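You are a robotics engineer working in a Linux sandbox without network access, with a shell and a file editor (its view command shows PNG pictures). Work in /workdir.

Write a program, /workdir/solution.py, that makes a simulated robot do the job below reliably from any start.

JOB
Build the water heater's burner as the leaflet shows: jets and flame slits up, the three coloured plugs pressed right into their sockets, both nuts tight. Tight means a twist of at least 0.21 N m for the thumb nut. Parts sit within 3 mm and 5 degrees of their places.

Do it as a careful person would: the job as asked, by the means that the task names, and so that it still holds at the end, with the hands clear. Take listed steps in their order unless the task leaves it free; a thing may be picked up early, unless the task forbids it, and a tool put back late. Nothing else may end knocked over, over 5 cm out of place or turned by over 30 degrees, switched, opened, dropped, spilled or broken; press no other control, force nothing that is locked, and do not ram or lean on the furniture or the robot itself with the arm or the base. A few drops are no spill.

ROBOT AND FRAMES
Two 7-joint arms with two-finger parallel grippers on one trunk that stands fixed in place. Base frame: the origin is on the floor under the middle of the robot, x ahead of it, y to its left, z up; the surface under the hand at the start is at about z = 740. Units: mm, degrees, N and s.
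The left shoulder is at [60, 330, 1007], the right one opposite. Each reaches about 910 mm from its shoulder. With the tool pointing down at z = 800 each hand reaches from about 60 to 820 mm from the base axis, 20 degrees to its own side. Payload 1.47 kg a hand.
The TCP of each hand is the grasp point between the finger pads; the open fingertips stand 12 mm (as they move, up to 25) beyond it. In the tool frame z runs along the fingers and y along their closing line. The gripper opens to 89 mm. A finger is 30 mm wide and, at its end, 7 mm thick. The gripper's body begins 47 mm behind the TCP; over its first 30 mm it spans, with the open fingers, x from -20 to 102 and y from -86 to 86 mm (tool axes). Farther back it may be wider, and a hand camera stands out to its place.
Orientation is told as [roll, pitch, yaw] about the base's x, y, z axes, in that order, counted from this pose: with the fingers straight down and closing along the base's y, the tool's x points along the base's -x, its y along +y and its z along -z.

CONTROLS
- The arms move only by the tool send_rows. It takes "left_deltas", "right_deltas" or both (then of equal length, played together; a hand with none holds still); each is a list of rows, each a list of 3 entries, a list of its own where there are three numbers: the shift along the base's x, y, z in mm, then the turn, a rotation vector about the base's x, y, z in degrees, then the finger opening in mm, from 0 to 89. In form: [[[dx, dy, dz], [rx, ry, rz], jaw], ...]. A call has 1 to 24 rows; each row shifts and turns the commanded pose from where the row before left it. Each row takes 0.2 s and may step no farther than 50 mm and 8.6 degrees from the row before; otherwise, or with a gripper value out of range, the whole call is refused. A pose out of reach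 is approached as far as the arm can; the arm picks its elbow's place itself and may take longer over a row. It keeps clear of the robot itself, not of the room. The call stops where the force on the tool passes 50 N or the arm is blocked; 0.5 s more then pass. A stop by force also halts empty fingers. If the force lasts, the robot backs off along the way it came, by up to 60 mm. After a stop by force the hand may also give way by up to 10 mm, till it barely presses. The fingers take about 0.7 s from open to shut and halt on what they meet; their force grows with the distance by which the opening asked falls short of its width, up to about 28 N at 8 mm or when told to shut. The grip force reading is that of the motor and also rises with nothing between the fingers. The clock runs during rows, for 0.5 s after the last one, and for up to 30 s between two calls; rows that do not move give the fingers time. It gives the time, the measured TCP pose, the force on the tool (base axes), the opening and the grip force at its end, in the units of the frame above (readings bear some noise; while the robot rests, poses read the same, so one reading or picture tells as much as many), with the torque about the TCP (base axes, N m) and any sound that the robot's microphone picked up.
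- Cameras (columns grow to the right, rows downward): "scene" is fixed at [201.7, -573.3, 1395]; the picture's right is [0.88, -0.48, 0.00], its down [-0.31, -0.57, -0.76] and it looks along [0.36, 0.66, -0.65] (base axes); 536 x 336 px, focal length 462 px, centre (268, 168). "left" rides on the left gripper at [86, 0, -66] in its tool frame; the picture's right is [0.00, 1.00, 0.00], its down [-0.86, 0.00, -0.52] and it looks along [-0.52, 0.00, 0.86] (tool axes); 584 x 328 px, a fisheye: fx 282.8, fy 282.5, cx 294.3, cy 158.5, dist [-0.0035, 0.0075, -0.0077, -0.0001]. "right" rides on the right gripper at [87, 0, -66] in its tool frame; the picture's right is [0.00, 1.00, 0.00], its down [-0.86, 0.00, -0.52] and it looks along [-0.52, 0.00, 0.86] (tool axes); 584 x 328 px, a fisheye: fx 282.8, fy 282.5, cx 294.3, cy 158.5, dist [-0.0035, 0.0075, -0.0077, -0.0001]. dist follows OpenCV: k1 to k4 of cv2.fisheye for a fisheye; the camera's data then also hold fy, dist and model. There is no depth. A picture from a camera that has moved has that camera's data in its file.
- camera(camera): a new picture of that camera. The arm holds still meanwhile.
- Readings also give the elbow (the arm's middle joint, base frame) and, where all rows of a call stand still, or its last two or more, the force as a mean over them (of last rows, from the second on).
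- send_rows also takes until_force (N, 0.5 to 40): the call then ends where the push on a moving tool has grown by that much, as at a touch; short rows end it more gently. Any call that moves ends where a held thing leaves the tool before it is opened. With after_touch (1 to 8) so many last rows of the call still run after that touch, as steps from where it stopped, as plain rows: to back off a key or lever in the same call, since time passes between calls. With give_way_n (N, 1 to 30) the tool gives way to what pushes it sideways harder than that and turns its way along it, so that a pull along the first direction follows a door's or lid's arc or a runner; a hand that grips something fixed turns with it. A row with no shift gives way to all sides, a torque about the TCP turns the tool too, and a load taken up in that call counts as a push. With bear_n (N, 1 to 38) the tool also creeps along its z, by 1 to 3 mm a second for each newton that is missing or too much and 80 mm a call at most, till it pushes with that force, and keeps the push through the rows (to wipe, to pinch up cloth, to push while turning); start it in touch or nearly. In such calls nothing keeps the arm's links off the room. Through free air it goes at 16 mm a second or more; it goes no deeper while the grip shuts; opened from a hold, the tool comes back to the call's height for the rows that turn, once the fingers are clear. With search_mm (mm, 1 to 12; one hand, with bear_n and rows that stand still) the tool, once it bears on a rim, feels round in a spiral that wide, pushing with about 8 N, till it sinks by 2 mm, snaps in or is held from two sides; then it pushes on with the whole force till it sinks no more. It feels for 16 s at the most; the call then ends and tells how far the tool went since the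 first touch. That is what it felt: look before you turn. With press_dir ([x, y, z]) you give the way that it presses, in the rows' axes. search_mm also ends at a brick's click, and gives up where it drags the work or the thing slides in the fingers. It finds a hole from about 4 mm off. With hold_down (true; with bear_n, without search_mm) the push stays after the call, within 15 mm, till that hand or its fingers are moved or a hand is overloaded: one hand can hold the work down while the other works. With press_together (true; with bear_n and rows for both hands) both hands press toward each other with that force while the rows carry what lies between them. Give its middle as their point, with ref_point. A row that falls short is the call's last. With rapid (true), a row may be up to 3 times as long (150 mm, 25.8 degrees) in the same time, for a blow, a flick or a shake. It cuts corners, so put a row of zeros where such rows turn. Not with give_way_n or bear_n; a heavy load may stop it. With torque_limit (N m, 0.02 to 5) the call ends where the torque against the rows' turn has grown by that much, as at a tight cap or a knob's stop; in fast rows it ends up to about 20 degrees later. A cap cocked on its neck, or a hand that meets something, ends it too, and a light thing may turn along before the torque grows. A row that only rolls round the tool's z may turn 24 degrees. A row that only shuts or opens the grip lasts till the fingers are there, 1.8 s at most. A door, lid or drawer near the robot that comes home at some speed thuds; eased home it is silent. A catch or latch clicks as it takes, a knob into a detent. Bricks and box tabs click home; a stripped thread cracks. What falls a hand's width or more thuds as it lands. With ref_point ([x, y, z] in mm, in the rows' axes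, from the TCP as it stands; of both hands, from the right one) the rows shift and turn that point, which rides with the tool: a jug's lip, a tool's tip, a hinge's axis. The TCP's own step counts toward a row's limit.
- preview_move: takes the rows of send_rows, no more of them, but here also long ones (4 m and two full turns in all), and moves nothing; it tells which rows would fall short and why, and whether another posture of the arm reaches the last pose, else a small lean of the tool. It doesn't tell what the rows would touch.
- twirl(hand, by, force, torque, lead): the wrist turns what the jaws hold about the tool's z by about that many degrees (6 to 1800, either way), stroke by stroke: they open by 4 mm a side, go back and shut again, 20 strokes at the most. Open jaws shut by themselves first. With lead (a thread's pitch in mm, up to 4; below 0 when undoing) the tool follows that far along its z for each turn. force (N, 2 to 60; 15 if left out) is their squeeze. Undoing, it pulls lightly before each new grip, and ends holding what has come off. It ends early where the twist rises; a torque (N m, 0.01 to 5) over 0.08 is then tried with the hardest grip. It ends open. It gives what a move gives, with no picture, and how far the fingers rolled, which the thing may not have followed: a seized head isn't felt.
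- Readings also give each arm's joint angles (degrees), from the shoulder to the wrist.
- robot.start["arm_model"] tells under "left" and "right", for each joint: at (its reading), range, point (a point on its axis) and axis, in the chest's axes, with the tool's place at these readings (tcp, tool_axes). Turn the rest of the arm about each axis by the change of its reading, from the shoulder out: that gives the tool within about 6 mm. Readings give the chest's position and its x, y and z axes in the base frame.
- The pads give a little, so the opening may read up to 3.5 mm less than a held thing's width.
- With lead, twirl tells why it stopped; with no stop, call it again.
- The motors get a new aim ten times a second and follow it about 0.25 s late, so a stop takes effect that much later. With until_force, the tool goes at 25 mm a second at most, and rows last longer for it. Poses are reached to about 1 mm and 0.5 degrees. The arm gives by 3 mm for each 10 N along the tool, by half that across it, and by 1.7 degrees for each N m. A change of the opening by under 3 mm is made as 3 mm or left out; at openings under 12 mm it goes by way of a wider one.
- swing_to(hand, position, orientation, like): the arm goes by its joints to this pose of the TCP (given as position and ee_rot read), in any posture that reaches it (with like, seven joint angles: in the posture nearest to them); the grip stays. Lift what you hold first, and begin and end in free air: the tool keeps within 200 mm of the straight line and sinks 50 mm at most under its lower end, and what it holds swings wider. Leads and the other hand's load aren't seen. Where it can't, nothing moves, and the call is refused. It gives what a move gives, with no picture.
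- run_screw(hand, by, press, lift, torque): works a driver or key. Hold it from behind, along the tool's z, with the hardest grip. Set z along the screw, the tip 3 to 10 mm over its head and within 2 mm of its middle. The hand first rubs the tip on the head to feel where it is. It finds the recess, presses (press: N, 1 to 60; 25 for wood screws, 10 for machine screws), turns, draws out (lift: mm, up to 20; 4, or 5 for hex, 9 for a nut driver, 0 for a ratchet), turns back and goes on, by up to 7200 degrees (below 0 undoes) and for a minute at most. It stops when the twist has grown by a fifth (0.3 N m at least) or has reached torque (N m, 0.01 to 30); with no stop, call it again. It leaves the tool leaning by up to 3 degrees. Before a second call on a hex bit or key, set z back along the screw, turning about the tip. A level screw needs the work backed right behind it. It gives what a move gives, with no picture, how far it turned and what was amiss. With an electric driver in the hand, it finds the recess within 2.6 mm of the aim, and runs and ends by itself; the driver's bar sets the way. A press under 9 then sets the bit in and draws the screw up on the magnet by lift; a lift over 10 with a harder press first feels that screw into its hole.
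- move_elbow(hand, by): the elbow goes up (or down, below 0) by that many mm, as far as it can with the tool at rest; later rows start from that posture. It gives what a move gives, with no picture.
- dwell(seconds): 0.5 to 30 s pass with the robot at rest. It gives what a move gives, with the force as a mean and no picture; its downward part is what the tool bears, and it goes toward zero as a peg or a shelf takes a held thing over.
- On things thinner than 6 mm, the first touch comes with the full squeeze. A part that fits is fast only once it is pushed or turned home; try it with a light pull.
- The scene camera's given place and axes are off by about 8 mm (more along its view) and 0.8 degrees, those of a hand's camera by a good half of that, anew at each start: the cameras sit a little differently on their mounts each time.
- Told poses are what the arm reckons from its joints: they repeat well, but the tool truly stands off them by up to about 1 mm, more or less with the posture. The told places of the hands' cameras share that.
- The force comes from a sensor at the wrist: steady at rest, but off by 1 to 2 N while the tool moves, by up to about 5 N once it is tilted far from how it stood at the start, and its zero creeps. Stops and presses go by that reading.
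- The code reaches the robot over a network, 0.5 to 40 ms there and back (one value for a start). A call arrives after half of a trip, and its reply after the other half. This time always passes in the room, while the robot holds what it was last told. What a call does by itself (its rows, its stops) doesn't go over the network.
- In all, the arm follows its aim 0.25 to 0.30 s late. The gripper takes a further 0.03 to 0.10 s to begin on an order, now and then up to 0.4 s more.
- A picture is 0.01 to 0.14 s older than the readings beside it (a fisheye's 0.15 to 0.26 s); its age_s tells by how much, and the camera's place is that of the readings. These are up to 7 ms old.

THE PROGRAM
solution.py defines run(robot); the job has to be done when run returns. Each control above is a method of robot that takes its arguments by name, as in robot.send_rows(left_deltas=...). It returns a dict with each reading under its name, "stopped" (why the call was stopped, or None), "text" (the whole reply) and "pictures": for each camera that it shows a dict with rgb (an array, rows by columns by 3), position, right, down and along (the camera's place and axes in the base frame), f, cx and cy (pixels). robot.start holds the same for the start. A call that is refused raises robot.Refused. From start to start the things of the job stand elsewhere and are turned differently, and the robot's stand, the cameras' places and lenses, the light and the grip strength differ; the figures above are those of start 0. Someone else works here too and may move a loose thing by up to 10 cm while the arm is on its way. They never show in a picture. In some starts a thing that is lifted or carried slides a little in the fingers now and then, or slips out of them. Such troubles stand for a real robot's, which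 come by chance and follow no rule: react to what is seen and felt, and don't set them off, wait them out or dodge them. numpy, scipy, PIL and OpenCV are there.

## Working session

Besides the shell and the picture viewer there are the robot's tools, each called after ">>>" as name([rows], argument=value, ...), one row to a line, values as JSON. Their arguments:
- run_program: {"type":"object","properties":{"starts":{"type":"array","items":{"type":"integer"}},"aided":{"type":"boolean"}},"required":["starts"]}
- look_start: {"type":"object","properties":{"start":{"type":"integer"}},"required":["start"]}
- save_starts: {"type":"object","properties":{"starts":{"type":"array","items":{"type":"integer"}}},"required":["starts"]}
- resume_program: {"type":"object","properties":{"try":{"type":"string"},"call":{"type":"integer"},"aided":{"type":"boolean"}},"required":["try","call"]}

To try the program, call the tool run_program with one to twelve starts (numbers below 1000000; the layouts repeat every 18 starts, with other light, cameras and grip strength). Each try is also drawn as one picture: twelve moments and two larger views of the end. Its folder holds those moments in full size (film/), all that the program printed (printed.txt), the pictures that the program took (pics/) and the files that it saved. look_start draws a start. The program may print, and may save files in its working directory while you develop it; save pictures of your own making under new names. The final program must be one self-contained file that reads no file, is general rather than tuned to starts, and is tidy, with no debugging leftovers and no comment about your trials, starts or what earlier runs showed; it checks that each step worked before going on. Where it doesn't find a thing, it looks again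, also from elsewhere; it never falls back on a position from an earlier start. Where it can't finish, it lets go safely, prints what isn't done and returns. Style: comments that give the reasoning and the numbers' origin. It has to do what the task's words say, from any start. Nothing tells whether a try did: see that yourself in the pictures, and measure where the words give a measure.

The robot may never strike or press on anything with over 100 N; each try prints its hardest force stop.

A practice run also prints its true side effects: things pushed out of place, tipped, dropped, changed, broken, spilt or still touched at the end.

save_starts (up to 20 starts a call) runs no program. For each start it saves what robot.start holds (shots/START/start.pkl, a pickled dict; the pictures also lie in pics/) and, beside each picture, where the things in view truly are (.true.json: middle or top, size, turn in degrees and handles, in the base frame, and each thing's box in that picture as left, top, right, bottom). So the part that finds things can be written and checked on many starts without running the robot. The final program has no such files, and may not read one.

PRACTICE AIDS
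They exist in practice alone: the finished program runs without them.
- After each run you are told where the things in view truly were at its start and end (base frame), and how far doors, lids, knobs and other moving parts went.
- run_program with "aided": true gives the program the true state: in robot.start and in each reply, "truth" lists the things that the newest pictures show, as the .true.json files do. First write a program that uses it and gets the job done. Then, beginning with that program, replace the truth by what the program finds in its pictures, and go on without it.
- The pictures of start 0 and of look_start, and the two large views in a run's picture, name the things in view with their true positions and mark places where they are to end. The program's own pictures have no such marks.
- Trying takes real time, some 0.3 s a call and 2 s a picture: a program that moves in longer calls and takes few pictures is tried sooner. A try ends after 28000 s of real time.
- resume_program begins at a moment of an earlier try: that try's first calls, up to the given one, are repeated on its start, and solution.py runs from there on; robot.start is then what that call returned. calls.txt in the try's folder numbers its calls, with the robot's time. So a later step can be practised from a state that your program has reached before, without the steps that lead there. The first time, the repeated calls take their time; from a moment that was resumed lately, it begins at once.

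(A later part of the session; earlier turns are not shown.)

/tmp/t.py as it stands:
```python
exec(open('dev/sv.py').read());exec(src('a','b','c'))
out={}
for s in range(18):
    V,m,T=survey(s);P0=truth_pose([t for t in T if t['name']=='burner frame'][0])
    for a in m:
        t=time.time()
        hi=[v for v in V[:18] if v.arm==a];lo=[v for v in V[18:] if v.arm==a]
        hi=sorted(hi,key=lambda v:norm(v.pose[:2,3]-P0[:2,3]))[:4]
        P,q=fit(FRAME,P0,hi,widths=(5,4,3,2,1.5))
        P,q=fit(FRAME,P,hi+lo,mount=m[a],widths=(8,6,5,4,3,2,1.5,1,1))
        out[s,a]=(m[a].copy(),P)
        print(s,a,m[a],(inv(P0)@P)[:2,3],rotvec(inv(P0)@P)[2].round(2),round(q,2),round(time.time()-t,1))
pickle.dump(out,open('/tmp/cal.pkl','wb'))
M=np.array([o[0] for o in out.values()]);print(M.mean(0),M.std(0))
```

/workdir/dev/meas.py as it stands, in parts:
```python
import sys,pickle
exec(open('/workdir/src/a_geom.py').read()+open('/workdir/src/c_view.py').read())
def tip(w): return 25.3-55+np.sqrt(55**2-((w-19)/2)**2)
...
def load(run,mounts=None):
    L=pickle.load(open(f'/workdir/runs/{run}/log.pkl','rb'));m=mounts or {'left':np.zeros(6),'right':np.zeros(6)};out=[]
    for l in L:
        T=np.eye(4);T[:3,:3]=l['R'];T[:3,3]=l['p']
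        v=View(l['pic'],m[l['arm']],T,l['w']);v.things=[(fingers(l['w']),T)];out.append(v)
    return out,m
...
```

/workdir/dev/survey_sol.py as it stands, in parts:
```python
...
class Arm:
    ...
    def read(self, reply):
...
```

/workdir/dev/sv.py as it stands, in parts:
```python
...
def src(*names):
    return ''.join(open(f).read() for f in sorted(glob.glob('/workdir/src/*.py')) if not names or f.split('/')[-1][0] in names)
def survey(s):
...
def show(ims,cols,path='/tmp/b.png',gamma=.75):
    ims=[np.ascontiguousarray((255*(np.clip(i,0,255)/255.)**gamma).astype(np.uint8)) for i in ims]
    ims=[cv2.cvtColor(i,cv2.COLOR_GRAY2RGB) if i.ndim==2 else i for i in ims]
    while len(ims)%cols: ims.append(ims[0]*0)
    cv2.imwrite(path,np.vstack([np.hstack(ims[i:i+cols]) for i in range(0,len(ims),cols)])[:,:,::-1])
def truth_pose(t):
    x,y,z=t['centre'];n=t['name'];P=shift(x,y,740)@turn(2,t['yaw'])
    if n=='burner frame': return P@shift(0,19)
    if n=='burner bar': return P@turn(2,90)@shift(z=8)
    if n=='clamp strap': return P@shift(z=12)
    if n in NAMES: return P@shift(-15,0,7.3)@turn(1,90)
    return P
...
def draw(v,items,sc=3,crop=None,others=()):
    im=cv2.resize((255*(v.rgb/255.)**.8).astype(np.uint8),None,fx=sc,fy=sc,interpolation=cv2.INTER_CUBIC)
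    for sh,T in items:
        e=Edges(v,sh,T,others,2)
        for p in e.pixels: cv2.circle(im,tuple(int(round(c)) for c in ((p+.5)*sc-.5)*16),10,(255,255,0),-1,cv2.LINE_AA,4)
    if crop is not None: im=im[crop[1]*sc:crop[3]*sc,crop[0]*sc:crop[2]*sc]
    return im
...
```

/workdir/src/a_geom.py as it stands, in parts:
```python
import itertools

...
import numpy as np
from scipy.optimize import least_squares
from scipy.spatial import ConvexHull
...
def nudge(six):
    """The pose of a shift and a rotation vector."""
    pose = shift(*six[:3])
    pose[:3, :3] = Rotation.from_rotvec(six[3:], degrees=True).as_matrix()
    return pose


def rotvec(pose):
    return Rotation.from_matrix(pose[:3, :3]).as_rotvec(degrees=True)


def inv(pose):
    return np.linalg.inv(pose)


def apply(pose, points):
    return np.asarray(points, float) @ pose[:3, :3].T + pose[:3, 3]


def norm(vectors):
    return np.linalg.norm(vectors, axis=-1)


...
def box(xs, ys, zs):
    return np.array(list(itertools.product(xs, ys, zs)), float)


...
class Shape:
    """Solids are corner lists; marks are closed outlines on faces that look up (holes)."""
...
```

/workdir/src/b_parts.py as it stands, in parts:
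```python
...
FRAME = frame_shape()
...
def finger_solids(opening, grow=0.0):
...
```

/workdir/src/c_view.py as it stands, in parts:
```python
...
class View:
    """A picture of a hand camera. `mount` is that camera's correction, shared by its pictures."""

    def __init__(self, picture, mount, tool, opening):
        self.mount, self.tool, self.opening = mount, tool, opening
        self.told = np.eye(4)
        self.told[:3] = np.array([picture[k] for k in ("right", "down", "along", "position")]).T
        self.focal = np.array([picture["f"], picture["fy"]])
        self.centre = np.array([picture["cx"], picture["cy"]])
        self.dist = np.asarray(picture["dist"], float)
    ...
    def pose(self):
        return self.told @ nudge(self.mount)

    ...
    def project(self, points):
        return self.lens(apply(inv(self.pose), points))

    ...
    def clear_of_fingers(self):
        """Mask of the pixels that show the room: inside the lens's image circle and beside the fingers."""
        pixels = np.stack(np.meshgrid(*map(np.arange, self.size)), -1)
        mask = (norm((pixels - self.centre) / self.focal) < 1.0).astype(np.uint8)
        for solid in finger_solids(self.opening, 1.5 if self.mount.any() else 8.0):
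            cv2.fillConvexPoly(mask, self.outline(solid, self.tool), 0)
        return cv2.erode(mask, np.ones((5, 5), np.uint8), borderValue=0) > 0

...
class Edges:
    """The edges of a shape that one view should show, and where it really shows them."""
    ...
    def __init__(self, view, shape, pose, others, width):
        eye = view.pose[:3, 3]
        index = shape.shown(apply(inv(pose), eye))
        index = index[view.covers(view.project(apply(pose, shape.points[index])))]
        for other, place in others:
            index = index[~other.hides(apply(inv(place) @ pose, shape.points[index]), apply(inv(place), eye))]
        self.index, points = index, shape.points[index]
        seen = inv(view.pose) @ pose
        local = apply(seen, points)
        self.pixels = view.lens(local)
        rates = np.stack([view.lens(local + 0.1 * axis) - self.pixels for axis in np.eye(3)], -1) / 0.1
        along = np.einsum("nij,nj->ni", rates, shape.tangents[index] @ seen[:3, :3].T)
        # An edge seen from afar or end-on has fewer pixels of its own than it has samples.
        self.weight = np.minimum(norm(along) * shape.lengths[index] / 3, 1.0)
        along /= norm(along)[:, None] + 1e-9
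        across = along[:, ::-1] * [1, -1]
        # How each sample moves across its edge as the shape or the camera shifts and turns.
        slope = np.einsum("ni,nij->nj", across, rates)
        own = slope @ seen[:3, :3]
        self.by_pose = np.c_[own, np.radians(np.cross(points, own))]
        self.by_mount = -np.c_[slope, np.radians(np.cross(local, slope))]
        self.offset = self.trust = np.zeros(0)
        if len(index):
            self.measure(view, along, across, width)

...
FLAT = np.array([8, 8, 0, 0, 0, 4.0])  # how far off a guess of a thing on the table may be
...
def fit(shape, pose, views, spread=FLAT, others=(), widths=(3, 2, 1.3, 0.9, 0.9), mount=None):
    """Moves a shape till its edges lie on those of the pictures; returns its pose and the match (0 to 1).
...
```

```bash
cd /workdir && export OPENBLAS_NUM_THREADS=1 && sed -i '1s/^/import numpy as np\n/' dev/sv.py && python3 /tmp/t.py
```

```text
0 left [-3.81  2.    8.82 -0.45 -0.05 -0.12] [ 0.33 -0.85] -0.27 0.65 1.7
0 right [-0.72  0.02 -2.68 -0.3  -0.21  0.19] [ 1.2  -0.01] -0.35 0.64 1.5
1 left [ 0.39  0.65  5.67 -0.19 -0.01 -0.3 ] [-0.58 -1.1 ] -0.06 0.59 1.5
1 right [ 0.87 -0.23 -5.6  -0.26 -0.63  0.54] [ 0.76 -0.72] -0.13 0.65 1.6
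2 left [-0.75 -0.56 -4.12  0.06  0.35 -0.1 ] [ 0.44 -1.08] -0.35 0.57 1.5
2 right [ 0.71  0.89  2.49 -0.4  -0.18 -0.08] [ 0.58 -0.81] -0.4 0.52 1.6
3 left [  4.5    0.92 -11.82  -0.29  -0.01   0.05] [-0.02 -1.55] -0.47 0.65 1.6
3 right [-2.4  -0.48  4.27  0.5   0.54  0.16] [ 0.32 -1.48] -0.38 0.68 1.3
4 left [ 3.11 -1.48 10.05 -0.2   0.23  0.25] [-0.7  -2.01] -0.53 0.65 1.4
4 right [ 3.77 -0.6  11.14 -0.72 -0.45  0.13] [3.97 1.51] -0.33 0.38 1.6
5 left [-0.35 -0.19  3.49  0.3  -0.27 -0.4 ] [-0.87 -1.15] 0.29 0.58 1.4
5 right [ 4.27 -1.49 13.38 -0.28  0.05  0.15] [-1.35 -1.84] 0.34 0.67 1.4
6 left [ 0.98 -1.46  0.91 -0.83  0.42 -0.03] [2.61 2.29] -0.09 0.33 1.6
6 right [-1.48  3.32 -2.51 -0.07  0.03  0.16] [-0.27 -2.4 ] 0.06 0.61 1.6
7 left [ 0.44 -0.33 -5.34  0.23 -0.01 -0.53] [ 0.27 -1.2 ] 0.07 0.62 1.5
7 right [ 1.76 -1.    6.16  0.27  0.56 -0.13] [-0.76 -2.43] 0.06 0.58 1.6
8 left [-1.12  1.97 -1.45 -0.17  0.02 -0.18] [ 1.21 -0.41] -0.32 0.63 1.4
8 right [-2.91 -6.    8.04 -0.05  0.18 -0.33] [ 0.55 -1.23] -0.17 0.56 1.4
9 left [ 2.19 -0.41 -2.26  0.05  0.16  0.18] [-0.56 -0.64] -0.02 0.64 1.4
9 right [-1.78 -4.49  0.49 -0.67 -0.32  0.32] [-1.56  0.39] 0.13 0.61 1.5
10 left [-1.57 -4.9   2.79 -0.12 -0.03 -0.35] [ 0.56 -0.96] -0.07 0.53 1.6
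10 right [-0.45  0.19 -1.28  0.07 -0.21 -0.78] [-0.57 -0.22] 0.08 0.63 1.4
11 left [-3.39 -0.07  1.54  0.04  0.06 -0.22] [-0.26 -0.92] 0.19 0.58 1.4
11 right [-4.01  0.87  1.55 -0.11  0.69 -0.09] [-1.03 -1.99] 0.16 0.63 1.4
12 left [ 2.84  0.2   0.83  0.04 -0.31 -0.1 ] [-0.29 -0.92] -0.08 0.57 1.3
12 right [ 2.36 -1.44  4.42  0.05  0.08  0.28] [-0.1   0.01] 0.02 0.6 1.4
13 left [-1.74 -1.38 -6.83 -0.42  0.03 -0.51] [-0.33 -0.36] -0.46 0.6 1.2
13 right [ 0.9  -2.55  3.82 -0.05  0.18  0.31] [0.08 0.07] -0.43 0.63 1.7
14 left [ 0.86  0.58 -0.98  0.42  0.1  -0.02] [ 0.03 -1.57] -0.05 0.56 1.7
14 right [-1.01  1.97 -1.89  0.11 -0.6  -0.31] [-0.19 -1.81] 0.05 0.53 1.6
15 left [ 1.11  1.06 -3.89 -0.17  0.1  -0.08] [ 0.02 -1.01] 0.1 0.62 1.6
15 right [-5.91 -0.48 -4.3  -0.19  0.38  0.32] [ 0.68 -0.92] 0.08 0.6 1.5
16 left [ 2.24  0.52  1.53 -0.77 -0.66 -0.27] [-1.07 -0.14] 0.19 0.59 1.4
16 right [ 2.87  2.52 -0.07  0.09  0.15 -0.46] [-0.29 -1.77] 0.04 0.64 1.5
17 left [ 2.69 -0.84 -5.97 -0.08  0.3  -0.09] [ 0.25 -1.84] 0.05 0.64 1.5
17 right [-2.32 -4.61 -3.04 -0.15 -0.15  0.16] [-0.3  -2.34] 0.04 0.64 1.6
[ 0.09 -0.48  0.76 -0.13  0.01 -0.06] [2.48 2.02 5.41 0.31 0.32 0.29]
```

```bash
cd /workdir && export OPENBLAS_NUM_THREADS=1 && cat > /tmp/t.py <<'E'
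exec(open('dev/sv.py').read());exec(src('a','b','c'))
cal=pickle.load(open('/tmp/cal.pkl','rb'));ims=[]
for s,a in((0,'right'),(3,'left')):
    V,m,T=survey(s);m[a][:]=cal[s,a][0]
    vs=[v for v in V[:18] if v.arm==a];v=vs[3];v.rgb=np.mean([w.rgb for w in vs],0)*1.6;v.free[:]=True
    sh=Shape(finger_solids(v.opening),step=2)
    ims.append(draw(v,[(sh,v.tool)],4,(70,200,510,328)));print(v.opening)
show(ims,1,gamma=1)
E
python3 /tmp/t.py
```

```text
88.7
88.8
```

View /tmp/b.png

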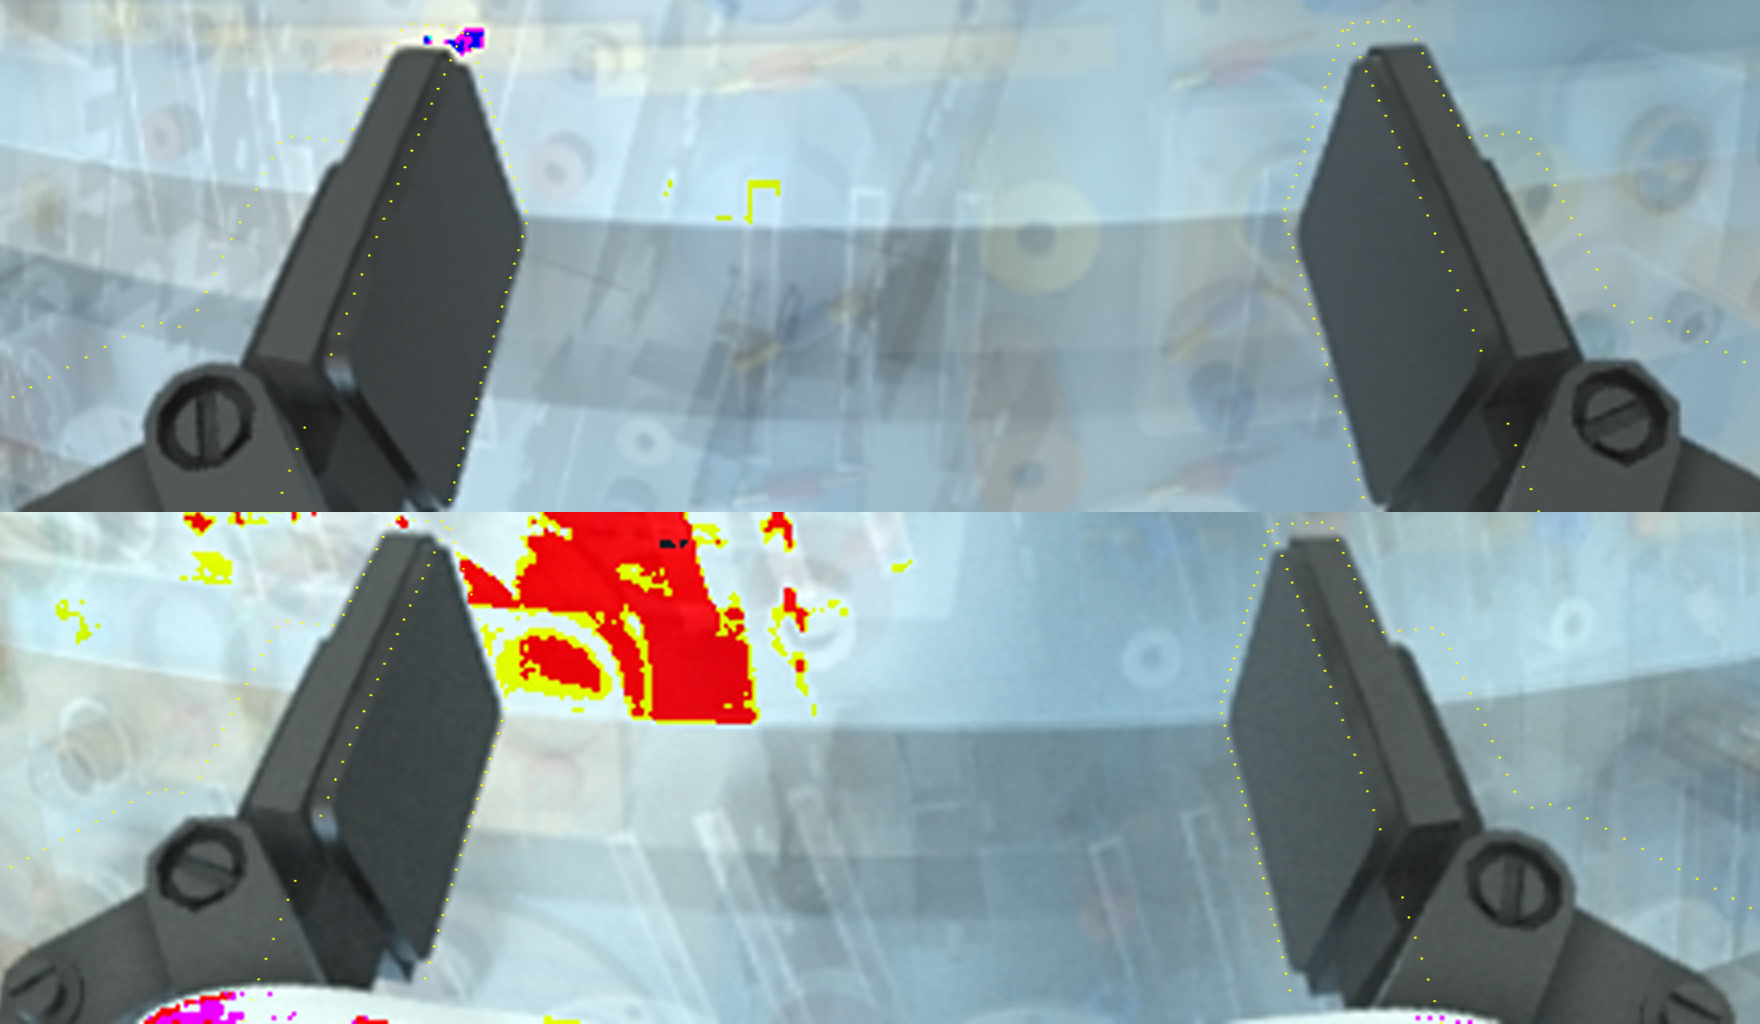

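```bash
cd /workdir && export OPENBLAS_NUM_THREADS=1 && cat >> dev/sv.py <<'E'
def fit_dims(build,P,cases,widths=(3,2,1.5,1,1,.8),fixed=()):
    """cases: list of (view,pose,others)"""
    from scipy.spatial import cKDTree
    names=[k for k in P if k not in fixed]
    for w in widths:
        sh=build(P);D=[]
        for k in names:
            Q=dict(P);Q[k]+=0.02;s2=build(Q);d,i=cKDTree(s2.points).query(sh.points)
            D.append(np.where((d<0.1)[:,None],s2.points[i]-sh.points,0)/0.02)
        D=np.stack(D,-1);J=[];r=[];t=[]
        for v,pose,oth in cases:
            e=Edges(v,sh,pose,oth,w)
            J.append(np.einsum('ni,nik->nk',e.by_pose[:,:3],D[e.index]));r.append(e.offset);t.append(e.trust*e.weight)
        J,r,t=map(np.concatenate,(J,r,t));x=np.zeros(len(names))
        for it in range(8):
            W=t/(1+((r-J@x)/(0.5*w))**2);x=np.linalg.solve(J.T@(J*W[:,None])+np.eye(len(x)),J.T@(W*r))
        for k,d in zip(names,x): P[k]+=d
    print({k:round(float(v),2) for k,v in P.items()},'med',np.median(abs(r[t>.3])).round(2))
    return P
E
cat > /tmp/t.py <<'E'
exec(open('dev/sv.py').read());exec(src('a','b','c'))
import copy
cal=pickle.load(open('/tmp/cal.pkl','rb'));cases=[]
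for s in range(18):
    V,m,T=survey(s)
    for a in m:
        if (s,a) in((4,'right'),(6,'left')): continue
        m[a][:]=cal[s,a][0]
        vs=[v for v in V[:18] if v.arm==a];v=vs[3];v.tone=np.mean([w.tone for w in vs],0);v.rgb=np.mean([w.rgb for w in vs],0);v.free[3:-3]=True
        cases.append((v,v.tool,()))
def build(P):
    h=44.4+P['h'];S=[]
    for s in(-1,1):
        S+=[box((P['x0'],P['x1']),(s*h,s*(h+P['t'])),(P['tip']-P['l'],P['tip'])),box((-P['bx'],P['bx']),(s*(h+P['t']),s*(h+P['bt'])),(P['tip']-P['l'],P['tip']-P['bz']))]
    return Shape(S,step=1.5)
P=fit_dims(build,dict(h=0.3,x0=-15,x1=15,t=6.5,tip=11.5,l=37,bx=11,bt=12,bz=17),cases,widths=(4,3,2,2,1.5,1,1),fixed=('bx',))
sh=build(P);R=[]
for v,pose,_ in cases:
    p,q=fit(sh,pose,[v],spread=np.array([3,3,3,0,0,0.]),widths=(3,2,1.5,1,1));R.append(np.r_[(inv(pose)@p)[:3,3],q])
R=np.array(R);print(R.mean(0),R.std(0));print(R[::3])
ims=[]
for v,pose,_ in cases[:2]:
    v.rgb=np.clip(v.rgb*1.6,0,255);p,q=fit(sh,pose,[v],spread=np.array([3,3,3,0,0,0.]),widths=(3,2,1.5,1,1))
    ims.append(draw(v,[(sh,p)],4,(100,200,480,328)))
show(ims,1,gamma=1)
E
python3 /tmp/t.py
```

```text
{'h': 0.83, 'x0': -16.05, 'x1': 17.39, 't': 5.35, 'tip': 11.45, 'l': 38.55, 'bx': 11.0, 'bt': 10.59, 'bz': 13.76} med 0.82
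[0.26 0.14 0.14 0.55] [0.55 0.42 0.53 0.03]
[[-0.29  0.16  0.31  0.58]
 [ 0.86  0.42  0.85  0.55]
 [ 0.32  0.25 -0.46  0.48]
 [ 0.38  0.45  0.07  0.55]
 [-0.32 -0.29  0.76  0.54]
 [-0.05  0.4  -0.34  0.59]
 [ 0.6   0.16  0.05  0.54]
 [-0.71 -0.22 -0.29  0.57]
 [ 0.78  0.74  0.74  0.52]
 [ 0.27 -0.16 -0.57  0.5 ]
 [ 0.45  0.15  0.72  0.53]
 [-0.55 -0.19  0.1   0.56]]
```

View /tmp/b.png

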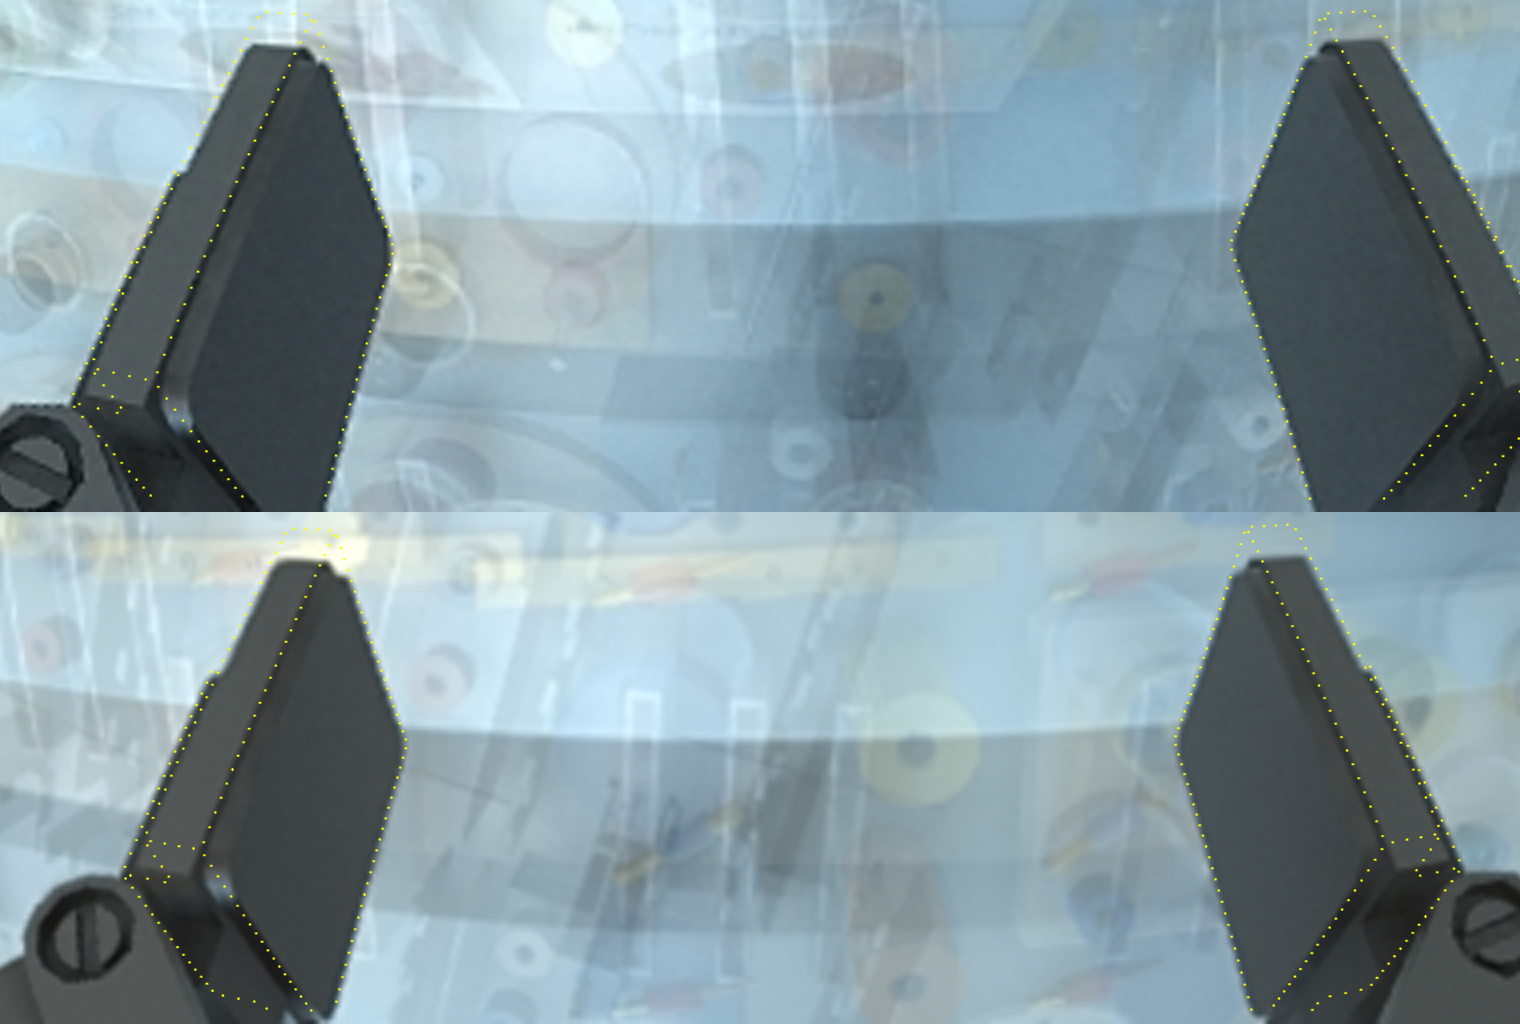

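```bash
cd /workdir && export OPENBLAS_NUM_THREADS=1 && python3 - <<'E'
s=open('/tmp/t.py').read()
a=s.index('def build');b=s.index('sh=build(P);R=[]')
s=s[:a]+'''def build(P):
    S=[]
    for s in(-1,1):
        S+=[box((-P['x'],P['x']),(s*P['y1'],s*P['y2']),(P['tip']-P['l'],P['tip'])),box((-P['px'],P['px']),(s*P['y0'],s*P['y1']),(P['tip']-P['l'],P['ptip']))]
    return Shape(S,step=1.5)
P=fit_dims(build,dict(x=15,px=14.5,y0=44.8,y1=46.8,y2=51.7,tip=10.3,ptip=10,l=37),cases,widths=(3,2,2,1.5,1,1))
'''+s[b:]
open('/tmp/t.py','w').write(s)
E
python3 /tmp/t.py
```

```text
{'x': 11.61, 'px': 16.4, 'y0': 45.4, 'y1': 46.07, 'y2': 55.17, 'tip': 13.04, 'ptip': 11.74, 'l': 39.75} med 0.82
[0.23 0.15 0.14 0.56] [0.54 0.43 0.59 0.03]
[[-0.33  0.21  0.36  0.64]
 [ 0.88  0.44  0.57  0.54]
 [ 0.29  0.21  0.86  0.52]
 [ 0.31  0.45  0.04  0.54]
 [-0.31 -0.3   0.5   0.54]
 [-0.1   0.4  -0.51  0.58]
 [ 0.6   0.14 -0.07  0.56]
 [-0.71 -0.22 -0.35  0.57]
 [ 0.84  0.77  0.49  0.52]
 [ 0.21 -0.16 -0.81  0.52]
 [ 0.39  0.11  0.06  0.5 ]
 [-0.64 -0.13 -0.04  0.56]]
```

View /tmp/b.png

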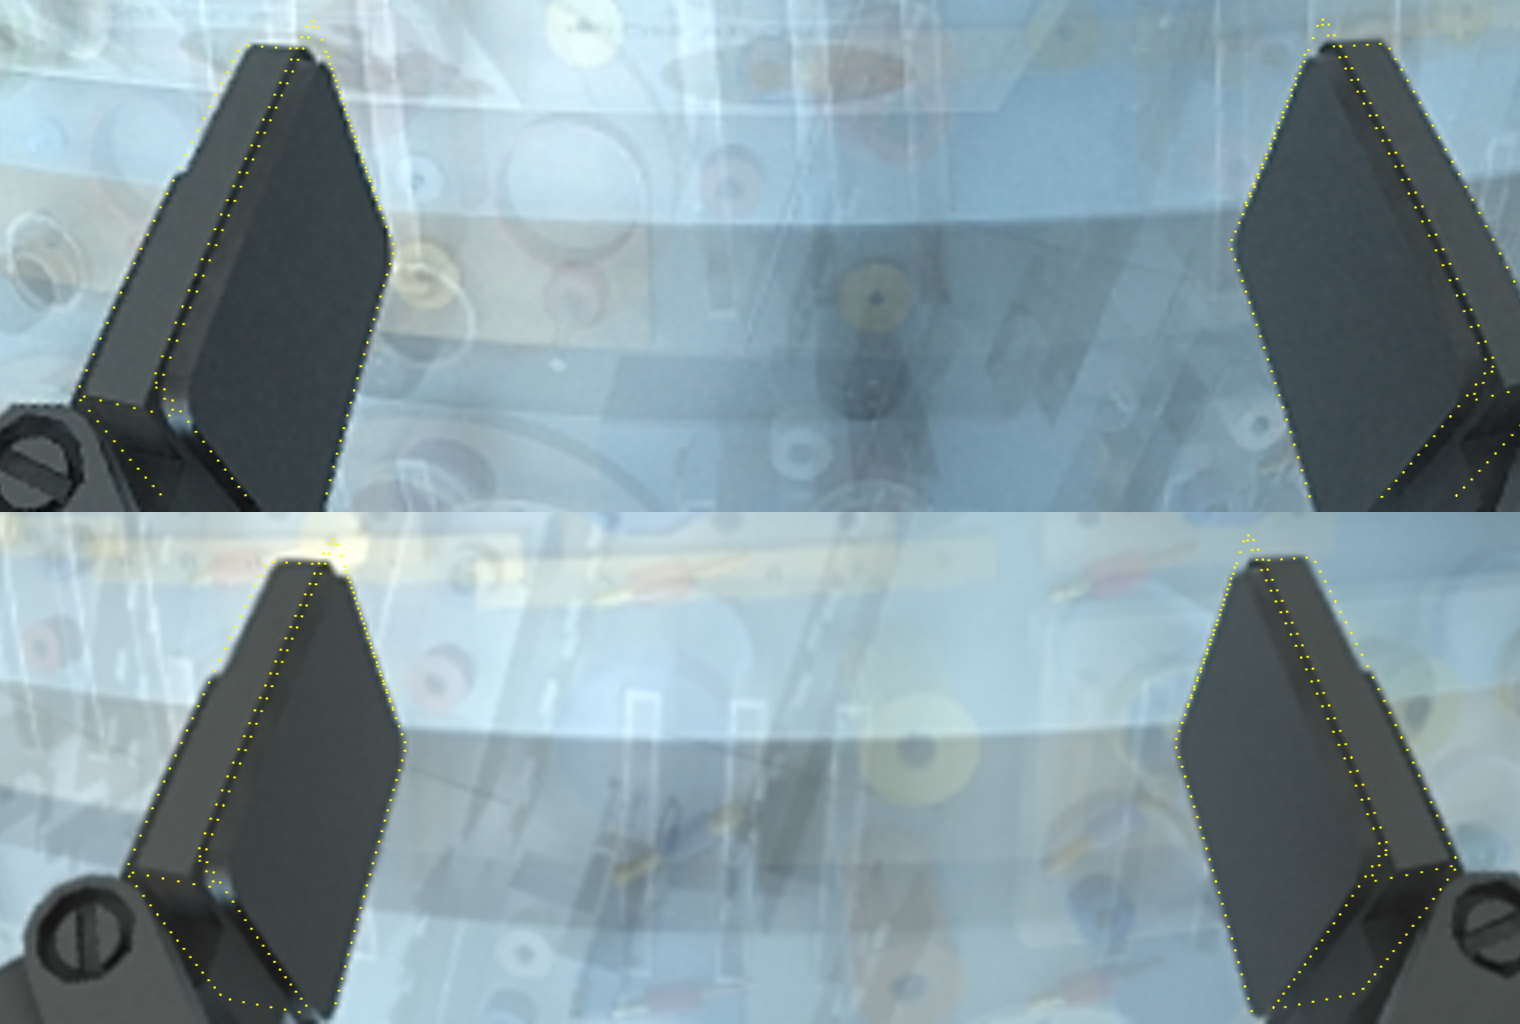

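```bash
cd /workdir && export OPENBLAS_NUM_THREADS=1 && python3 - <<'E'
s=open('/workdir/src/c_view.py').read()
s=s.replace('''    """A picture of a hand camera. `mount` is that camera's correction, shared by its pictures."""''','''    """A picture of a hand camera. `mount`, shared by its pictures, corrects that camera's told
    place: a shift and a turn about the TCP, in the tool's axes."""''')
s=s.replace("return self.told @ nudge(self.mount)","return self.tool @ nudge(self.mount) @ inv(self.tool) @ self.told")
s=s.replace('''        own = slope @ seen[:3, :3]
        self.by_pose = np.c_[own, np.radians(np.cross(points, own))]
        self.by_mount = -np.c_[slope, np.radians(np.cross(local, slope))]
''','''        own, in_tool = slope @ seen[:3, :3], slope @ (inv(view.pose) @ view.tool)[:3, :3]
        self.by_pose = np.c_[own, np.radians(np.cross(points, own))]
        self.by_mount = -np.c_[in_tool, np.radians(np.cross(apply(inv(view.tool) @ pose, points), in_tool))]
''')
a=s.index('FLAT = ')
s=s[:a]+'''FLAT = (8, 8, 0, 0, 0, 4)  # the doubt in a first guess of a thing that stands on the table
FIXED = (0,) * 6


def fit(shape, pose, views, doubt=FLAT, others=(), widths=(3, 2, 1.3, 0.9, 0.9), mount_doubt=FIXED):
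    """Moves a shape till its edges lie on those of the pictures; returns its pose and the match (0 to 1).

    `doubt` is that of the first guess, along and about the shape's own axes. With `mount_doubt`
    the views are of one camera, whose correction is fitted too, in place."""
    doubt = np.r_[doubt, mount_doubt]
    total = np.zeros(12)
    for width in widths:
        edges = [Edges(view, shape, pose, others, width) for view in views]
        slopes = np.concatenate([np.c_[e.by_pose, e.by_mount] for e in edges]) * doubt
        offset, trust, weight = np.concatenate([[e.offset, e.trust, e.weight] for e in edges], 1)
        step = np.zeros(12)
        for _ in range(6):
            pull = weight * trust / (width ** 2 + 4 * (offset - slopes @ step) ** 2)
            step = np.linalg.solve(slopes.T @ (slopes * pull[:, None]) + np.eye(12), slopes.T @ (pull * offset) - total)
        total += step
        pose = pose @ nudge(step[:6] * doubt[:6])
        views[0].mount += step[6:] * doubt[6:]
    hits = weight * trust * np.exp(-((offset - slopes @ step) ** 2))
    return pose, hits.sum() / (weight.sum() + 5)


def place_camera(views):
    """Finds a camera's true place on its hand from the open fingers, sharp in the mean picture."""
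    mean = copy.copy(views[0])
    mean.tone = np.mean([view.tone for view in views], 0)
    mean.free = np.pad(np.ones(mean.size[::-1] - 8, bool), 4)
    fit(OPEN_FINGERS, mean.tool, [mean], FIXED, widths=(12, 9, 6, 4, 3, 2, 1.5, 1, 1), mount_doubt=(5, 5, 5, 0, 0, 0))
    for view in views:
        view.free = view.clear_of_fingers()
'''
open('/workdir/src/c_view.py','w').write(s)
s=open('/workdir/src/a_geom.py').read()
s=s.replace("import itertools","import copy\nimport itertools")
open('/workdir/src/a_geom.py','w').write(s)
s=open('/workdir/src/b_parts.py').read()
s+='''

# The outline that the open fingers show to their own camera.
OPEN_FINGERS = Shape([np.r_[box((11.6,), (s * 46.4, s * 55.0), (-26, 13.0)), box((-16.4,), (s * 45.4, s * 55.0), (-26, 11.7))]
                      for s in (-1, 1)], step=1.5)
OPEN_FINGERS.sharp[:] = False
'''
open('/workdir/src/b_parts.py','w').write(s)
E
cat > /tmp/t.py <<'E'
exec(open('dev/sv.py').read());exec(src('a','b','c'))
out={};D=[]
for s in range(18):
    V,m,T=survey(s);P0=truth_pose([t for t in T if t['name']=='burner frame'][0])
    for a in m:
        t=time.time()
        hi=[v for v in V[:18] if v.arm==a];lo=[v for v in V[18:] if v.arm==a]
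        place_camera(hi);m0=m[a].copy()
        for v in lo: v.free=v.clear_of_fingers()
        near=sorted(hi,key=lambda v:norm(v.pose[:2,3]-P0[:2,3]))[:5]
        P,q=fit(FRAME,P0,near,widths=(5,4,3,2,1.5))
        P,q=fit(FRAME,P,near+lo,mount_doubt=(0,0,0,.5,.5,.5),widths=(3,2,1.5,1))
        place_camera(hi)
        P,q=fit(FRAME,P,near+lo,mount_doubt=(0,0,0,.5,.5,.5),widths=(1.5,1))
        m1=m[a].copy();out[s,a]=(m1,P)
        P2,q2=fit(FRAME,P,near+lo,mount_doubt=(3,3,3,.5,.5,.5),widths=(1.5,1,1));D.append(m[a]-m1)
        print(s,a,m1,m1[:3]-m0[:3],(inv(P0)@P)[:2,3],rotvec(inv(P0)@P)[2].round(2),round(q,2),round(q2,2),D[-1])
pickle.dump(out,open('/tmp/cal.pkl','wb'))
M=np.array([o[0] for o in out.values()]);print(M.mean(0),M.std(0),np.mean(D,0),np.std(D,0))
E
python3 /tmp/t.py
```

```text
0 left [-2.63 -2.06  1.19  0.51 -0.53  0.2 ] [-0.05  0.04 -0.12] [-0.83 -0.15] -0.25 0.42 0.52 [-2.42 -1.45  3.66 -0.35 -0.09 -0.2 ]
0 right [ 1.63 -2.02 -3.09 -0.17 -0.45  0.27] [0.23 0.   0.08] [1.28 0.06] -0.44 0.61 0.64 [-0.59  0.79  0.34  0.26  0.15 -0.02]
1 left [-3.89  0.27  3.95  0.07 -0.08 -0.19] [ 0.07 -0.02 -0.03] [-0.52 -1.12] -0.15 0.58 0.59 [ 0.16  0.33  0.3   0.1  -0.1  -0.02]
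1 right [ 2.28 -0.93 -5.67  0.19 -0.05  0.75] [-0.    0.49 -1.09] [ 0.78 -0.65] -0.13 0.63 0.65 [ 0.51  0.33  0.55  0.07 -0.19  0.08]
2 left [ 2.18 -0.59 -3.75 -0.39  0.3  -0.2 ] [-0.08 -0.21 -0.01] [ 0.53 -1.03] -0.48 0.54 0.57 [ 0.49  0.57  0.57  0.16 -0.23 -0.03]
2 right [-2.54 -0.37  1.76 -0.08 -0.48 -0.05] [-0.1  -0.02  0.05] [ 0.56 -0.84] -0.44 0.49 0.52 [ 0.02  0.82 -0.68  0.28  0.08  0.02]
3 left [  4.39   4.39 -11.6   -0.04  -0.02   0.15] [-0.41 -0.1  -0.51] [ 0.05 -1.5 ] -0.57 0.63 0.64 [ 0.57  0.05  0.55  0.01 -0.25 -0.06]
3 right [-1.73 -2.02  3.82 -0.64  0.75 -0.2 ] [ 0.41 -0.28 -0.06] [ 0.37 -1.35] -0.39 0.63 0.69 [ 0.48  0.47  0.8   0.1  -0.23  0.06]
4 left [-0.39  1.12  3.6  -0.12 -0.43 -0.08] [-0.06 -0.01  0.08] [ 0.8  -2.23] -0.14 0.38 0.41 [-1.    1.31  0.76  0.2   0.23  0.22]
4 right [-8.17  2.97  3.78 -0.32 -0.59  0.02] [0.26 0.36 1.11] [-0.19 -0.31] -0.49 0.4 0.6 [-2.86  1.44  3.23  0.29  0.24  0.15]
5 left [-1.59 -0.85  3.38  0.34  0.44 -0.18] [ 0.09 -0.13 -0.61] [-0.86 -1.14] 0.23 0.58 0.58 [ 0.33  0.3   0.17  0.1  -0.16 -0.05]
5 right [-2.01  1.38  8.45 -0.59 -0.48 -0.04] [-0.14  0.14  0.59] [ 0.26 -0.9 ] 0.11 0.42 0.52 [-2.63  2.11  2.16  0.34  0.16  0.12]
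6 left [-5.09  1.35 -2.06 -0.01 -0.49 -0.06] [-0.1  -0.01 -0.07] [-0.12 -1.32] -0.05 0.5 0.5 [ 0.25  0.2   0.15  0.07 -0.1  -0.01]
6 right [-2.21 -2.17 -3.41 -0.28 -0.03  0.08] [-0.1  -0.04 -0.02] [-0.03 -2.28] -0.0 0.6 0.62 [ 0.49  0.58 -0.57  0.15 -0.02  0.04]
7 left [ 2.96  0.62 -3.97  0.21  0.31 -0.39] [-0.99 -0.46  0.65] [ 0.23 -1.19] -0.0 0.62 0.62 [ 0.36  0.08 -0.08  0.03 -0.08 -0.02]
7 right [ 2.81  0.95  3.7  -0.67 -0.35 -0.41] [-0.11 -0.03  0.76] [-2.7  -1.72] -0.07 0.4 0.47 [-3.    1.31  1.75  0.16  0.41 -0.04]
8 left [-1.42 -0.91 -3.28  0.11  0.03 -0.08] [ 0.   -0.19 -0.85] [ 1.26 -0.46] -0.41 0.62 0.63 [ 0.25  0.    0.75 -0.01 -0.18 -0.08]
8 right [ 0.7  -2.65 10.08 -0.05  0.   -0.43] [-0.08 -0.17 -0.03] [ 0.52 -1.21] -0.13 0.55 0.56 [ 0.21  0.35 -0.22  0.11 -0.05  0.03]
9 left [ 0.9   2.97 -2.8  -0.05  0.43  0.29] [ 0.13  0.07 -0.08] [-0.65 -0.65] -0.15 0.59 0.64 [ 0.61 -0.56  1.18 -0.15 -0.35 -0.22]
9 right [ 1.89 -1.65  0.37  0.38 -0.25  0.54] [ 0.36  0.23 -0.05] [-1.76  0.6 ] 0.09 0.52 0.62 [ 0.97 -1.06  1.36 -0.35 -0.44 -0.06]
10 left [ 1.83 -1.4   4.49  0.16  0.19 -0.18] [ 0.08 -0.06  0.07] [ 0.53 -0.96] -0.18 0.52 0.53 [ 0.81  0.01  0.26  0.04 -0.33 -0.13]
10 right [-0.09 -0.58 -2.48  0.5   0.38 -0.64] [-0.35 -0.26 -1.1 ] [-0.51 -0.16] 0.14 0.58 0.64 [ 0.66  0.3   1.43  0.08 -0.32  0.09]
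11 left [-0.33 -2.81  1.26  0.18 -0.09 -0.19] [-0.1  -0.03 -0.07] [-0.32 -0.91] 0.2 0.57 0.58 [-0.38 -0.33  0.17 -0.12  0.13 -0.  ]
11 right [-1.01 -2.75  0.91 -0.55 -0.37 -0.33] [ 0.13 -0.29 -0.03] [-1.08 -1.98] 0.05 0.62 0.63 [-0.65  0.03 -0.19  0.01  0.25 -0.08]
12 left [-0.87  2.88  0.1   0.47  0.19  0.18] [ 0.33  0.23 -0.09] [-0.39 -0.91] -0.11 0.56 0.57 [ 0.32 -0.51  0.58 -0.15 -0.15 -0.09]
12 right [-1.75  2.32  3.95 -0.19  0.4   0.05] [-0.31 -0.1  -0.01] [-0.06  0.02] 0.16 0.57 0.6 [ 0.77  0.02  0.63 -0.01 -0.35  0.17]
13 left [ 3.18 -1.7  -6.73  0.08  0.04 -0.34] [-0.01 -0.18 -0.46] [-0.31 -0.36] -0.62 0.55 0.6 [ 1.07  0.37  0.96  0.15 -0.46 -0.14]
13 right [-0.99  0.84  3.41 -0.35  0.41  0.03] [-0.29 -0.13 -0.05] [0.26 0.14] -0.29 0.56 0.63 [ 1.1   0.15  1.12  0.03 -0.44  0.12]
14 left [ 0.78  1.02 -0.4  -0.08  0.31 -0.11] [ 0.01 -0.07 -0.04] [ 0.03 -1.58] -0.02 0.55 0.56 [-0.24  0.07 -0.08  0.02  0.09  0.05]
14 right [-0.48 -1.93 -1.83  0.65 -0.01  0.04] [-0.01 -0.02 -0.71] [-0.19 -1.78] 0.06 0.51 0.52 [-0.11  0.1  -0.63  0.04  0.13 -0.  ]
15 left [ 1.08  0.55 -4.75 -0.29 -0.14 -0.19] [-0.07 -0.16 -0.01] [ 0.17 -1.04] 0.08 0.59 0.62 [-0.16  0.81  0.65  0.25 -0.04  0.08]
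15 right [ 1.92 -6.61 -4.08 -0.82  0.   -0.12] [ 0.53 -0.33 -0.68] [ 0.84 -0.94] 0.14 0.55 0.59 [ 0.47  1.18  0.35  0.34 -0.17  0.22]
16 left [-2.26  1.05 -0.83  0.63 -0.62  0.18] [0.09 0.2  0.01] [-1.03 -0.16] 0.11 0.57 0.59 [ 0.12  0.14  0.68  0.04 -0.13 -0.05]
16 right [-1.45  4.03 -1.09  0.27 -0.08 -0.32] [ 0.31 -0.09 -0.46] [-0.38 -1.8 ] -0.03 0.61 0.64 [-0.61 -0.59 -0.18 -0.17  0.18 -0.11]
17 left [ 3.38  3.32 -4.41 -0.22 -0.   -0.16] [ 0.08 -0.07 -0.2 ] [ 0.26 -1.83] -0.03 0.64 0.65 [ 0.27 -0.04 -0.39  0.   -0.04 -0.02]
17 right [ 6.61 -2.92 -0.56 -0.04 -0.47  0.22] [ 0.21  0.05 -0.02] [-0.29 -2.45] 0.01 0.59 0.64 [-1.29  0.22  0.15  0.09  0.32 -0.01]
[-0.07 -0.14 -0.24 -0.03 -0.05 -0.05] [2.78 2.32 4.3  0.37 0.35 0.27] [-0.13  0.28  0.62  0.06 -0.07  0.  ] [1.07 0.68 0.94 0.16 0.23 0.1 ]
```

```bash
cd /workdir && export OPENBLAS_NUM_THREADS=1 && python3 - <<'E'
s=open('/workdir/src/c_view.py').read()
a=s.index('def place_camera')
s=s[:a]+'''def place_camera(views):
    """Finds a camera's true place on its hand. Only the open fingers are dark in all its pictures."""
    view = views[0]
    light = np.sort([v.tone.mean(2) for v in views], 0)[-3:].mean(0)
    light = cv2.resize(light, None, fx=3, fy=3, interpolation=cv2.INTER_CUBIC)
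    back, finger = np.percentile(light[600:, 400:1400], (60, 8))  # the fingers fill a fifth of this patch
    dark = (light < (back + finger) / 2).astype(np.uint8)
    depth = cv2.distanceTransform(dark, cv2.DIST_L2, 5) - cv2.distanceTransform(1 - dark, cv2.DIST_L2, 5)
    outline = apply(view.tool, FINGER_OUTLINE)

    def off_outline(place):
        view.mount[:3] = place
        pixels = np.clip(view.project(outline) * 3 + 1, 0, np.array(depth.shape[::-1]) - 1)
        return map_coordinates(depth, pixels.T[::-1], order=1) / 3

    for scale in (10, 3, 1):
        off_outline(least_squares(lambda d, at=view.mount[:3].copy(): off_outline(at + d - 1), np.ones(3),
                                  diff_step=0.2, loss="cauchy", f_scale=scale).x - 1 + at)
    for view in views:
        view.free = view.clear_of_fingers()
'''
s=s.replace('''    for scale in (10, 3, 1):
        off_outline(least_squares(lambda d, at=view.mount[:3].copy(): off_outline(at + d - 1), np.ones(3),
                                  diff_step=0.2, loss="cauchy", f_scale=scale).x - 1 + at)
''','''    place = view.mount[:3].copy()
    for scale in (10, 3, 1):
        place = least_squares(off_outline, place, loss="cauchy", f_scale=scale,
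                              jac=lambda at: approx_fprime(at, off_outline, 0.3)).x
    view.mount[:3] = place
''')
open('/workdir/src/c_view.py','w').write(s)
s=open('/workdir/src/a_geom.py').read()
s=s.replace("import copy\n","").replace("from scipy.optimize import least_squares","from scipy.ndimage import map_coordinates\nfrom scipy.optimize import approx_fprime, least_squares")
open('/workdir/src/a_geom.py','w').write(s)
s=open('/workdir/src/b_parts.py').read()
s=s[:s.index('# The outline that')]+'''# Straight stretches of the outline that the open fingers show to their own camera, in tool axes.
FINGER_OUTLINE = np.concatenate([np.linspace(a, b, 12) * (1, s, 1) for s in (-1, 1) for a, b in (
    ((11.6, 55.0, -20), (11.6, 55.0, -2)), ((11.6, 48.5, 13.0), (11.6, 53.0, 13.0)),
    ((10, 45.4, 11.7), (-12, 45.4, 11.7)), ((-16.4, 45.4, 8), (-16.4, 45.4, -20)))])
'''
open('/workdir/src/b_parts.py','w').write(s)
s=open('/tmp/t.py').read()
s=s.replace("print(s,a,m1,","if s%3==0 or abs(D[-1]).max()>1.2: print(s,a,m1,")
open('/tmp/t.py','w').write(s)
E
python3 /tmp/t.py
```

```text
0 left [-6.69 -4.35  5.64 -0.04 -0.47 -0.09] [-0.13 -0.07  0.07] [ 0.38 -0.83] -0.33 0.64 0.66 [-0.07  0.53  0.2   0.14 -0.01  0.02]
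0 right [ 1.02 -1.93 -2.68 -0.13 -0.29  0.23] [-0.01  0.05  0.15] [1.17 0.01] -0.38 0.62 0.64 [ 0.01  0.71 -0.07  0.23 -0.    0.02]
1 right [ 1.39 -0.79 -5.15  0.26  0.14  0.73] [ 0.03  0.26 -0.11] [ 0.74 -0.5 ] -0.12 0.59 0.65 [ 1.39  0.19  0.03  0.01 -0.38  0.09]
3 left [  4.29   4.43 -11.51  -0.03   0.     0.15] [-0.18 -0.02  0.12] [ 0.06 -1.5 ] -0.58 0.63 0.64 [ 0.67  0.01  0.47  0.   -0.27 -0.07]
3 right [-2.33 -1.88  4.07 -0.54  0.79 -0.11] [ 0.05 -0.06 -0.06] [ 0.44 -0.9 ] -0.47 0.57 0.69 [ 1.07  0.32  0.55 -0.   -0.27 -0.03]
6 left [-5.22  1.42 -1.9   0.01 -0.46 -0.05] [ 0.03 -0.04 -0.01] [-0.13 -1.31] -0.05 0.5 0.5 [ 0.38  0.14 -0.01  0.05 -0.12 -0.01]
6 right [-2.91 -2.05 -3.13 -0.21  0.16  0.03] [ 0.07 -0.02 -0.14] [ 0.02 -2.17] 0.05 0.58 0.62 [ 1.16  0.44 -0.85  0.07 -0.2   0.09]
7 right [-1.78  3.38  7.5  -0.25 -0.01 -0.18] [-0.05 -0.07  0.06] [-0.82 -2.39] -0.1 0.54 0.58 [-0.19 -0.53 -1.27 -0.16  0.25 -0.2 ]
9 left [ 0.19  2.86 -2.43 -0.13  0.65  0.39] [-0.23  0.01 -0.04] [-0.65 -0.62] -0.26 0.58 0.64 [ 1.31 -0.45  0.81 -0.08 -0.57 -0.32]
9 right [ 1.52 -1.62  0.73  0.38 -0.19  0.56] [0.02 0.24 0.04] [-1.77  0.7 ] 0.07 0.51 0.62 [ 1.34 -1.1   0.99 -0.35 -0.49 -0.08]
12 left [-1.2   2.75  0.34  0.42  0.25  0.18] [ 0.01  0.1  -0.05] [-0.36 -0.88] -0.12 0.56 0.57 [ 0.64 -0.39  0.33 -0.1  -0.2  -0.09]
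12 right [-1.88  2.23  4.   -0.22  0.44  0.02] [-0.06 -0.03 -0.11] [-0.04  0.03] 0.18 0.57 0.6 [ 0.9   0.11  0.58  0.01 -0.39  0.2 ]
13 left [ 3.02 -1.69 -6.61  0.08  0.08 -0.31] [ 0.04 -0.11 -0.2 ] [-0.31 -0.36] -0.64 0.54 0.6 [ 1.23  0.35  0.84  0.16 -0.5  -0.16]
13 right [-1.12  0.78  3.53 -0.36  0.43  0.01] [-0.02 -0.06 -0.17] [0.3  0.15] -0.28 0.56 0.63 [ 1.22  0.21  1.    0.04 -0.47  0.14]
15 left [ 0.51  0.53 -4.39 -0.31 -0.03 -0.16] [-0.04 -0.1   0.05] [ 0.16 -0.99] 0.06 0.59 0.62 [ 0.41  0.83  0.28  0.27 -0.14  0.05]
15 right [ 1.47 -6.39 -3.75 -0.73  0.11 -0.14] [ 0.09 -0.27 -0.09] [ 0.82 -0.88] 0.18 0.55 0.59 [ 0.92  0.97  0.01  0.26 -0.28  0.25]
[-0.87  0.1   0.48 -0.    0.04 -0.04] [3.34 2.64 4.92 0.32 0.31 0.27] [ 0.46  0.1   0.12  0.03 -0.15 -0.01] [0.53 0.45 0.57 0.14 0.21 0.11]
```

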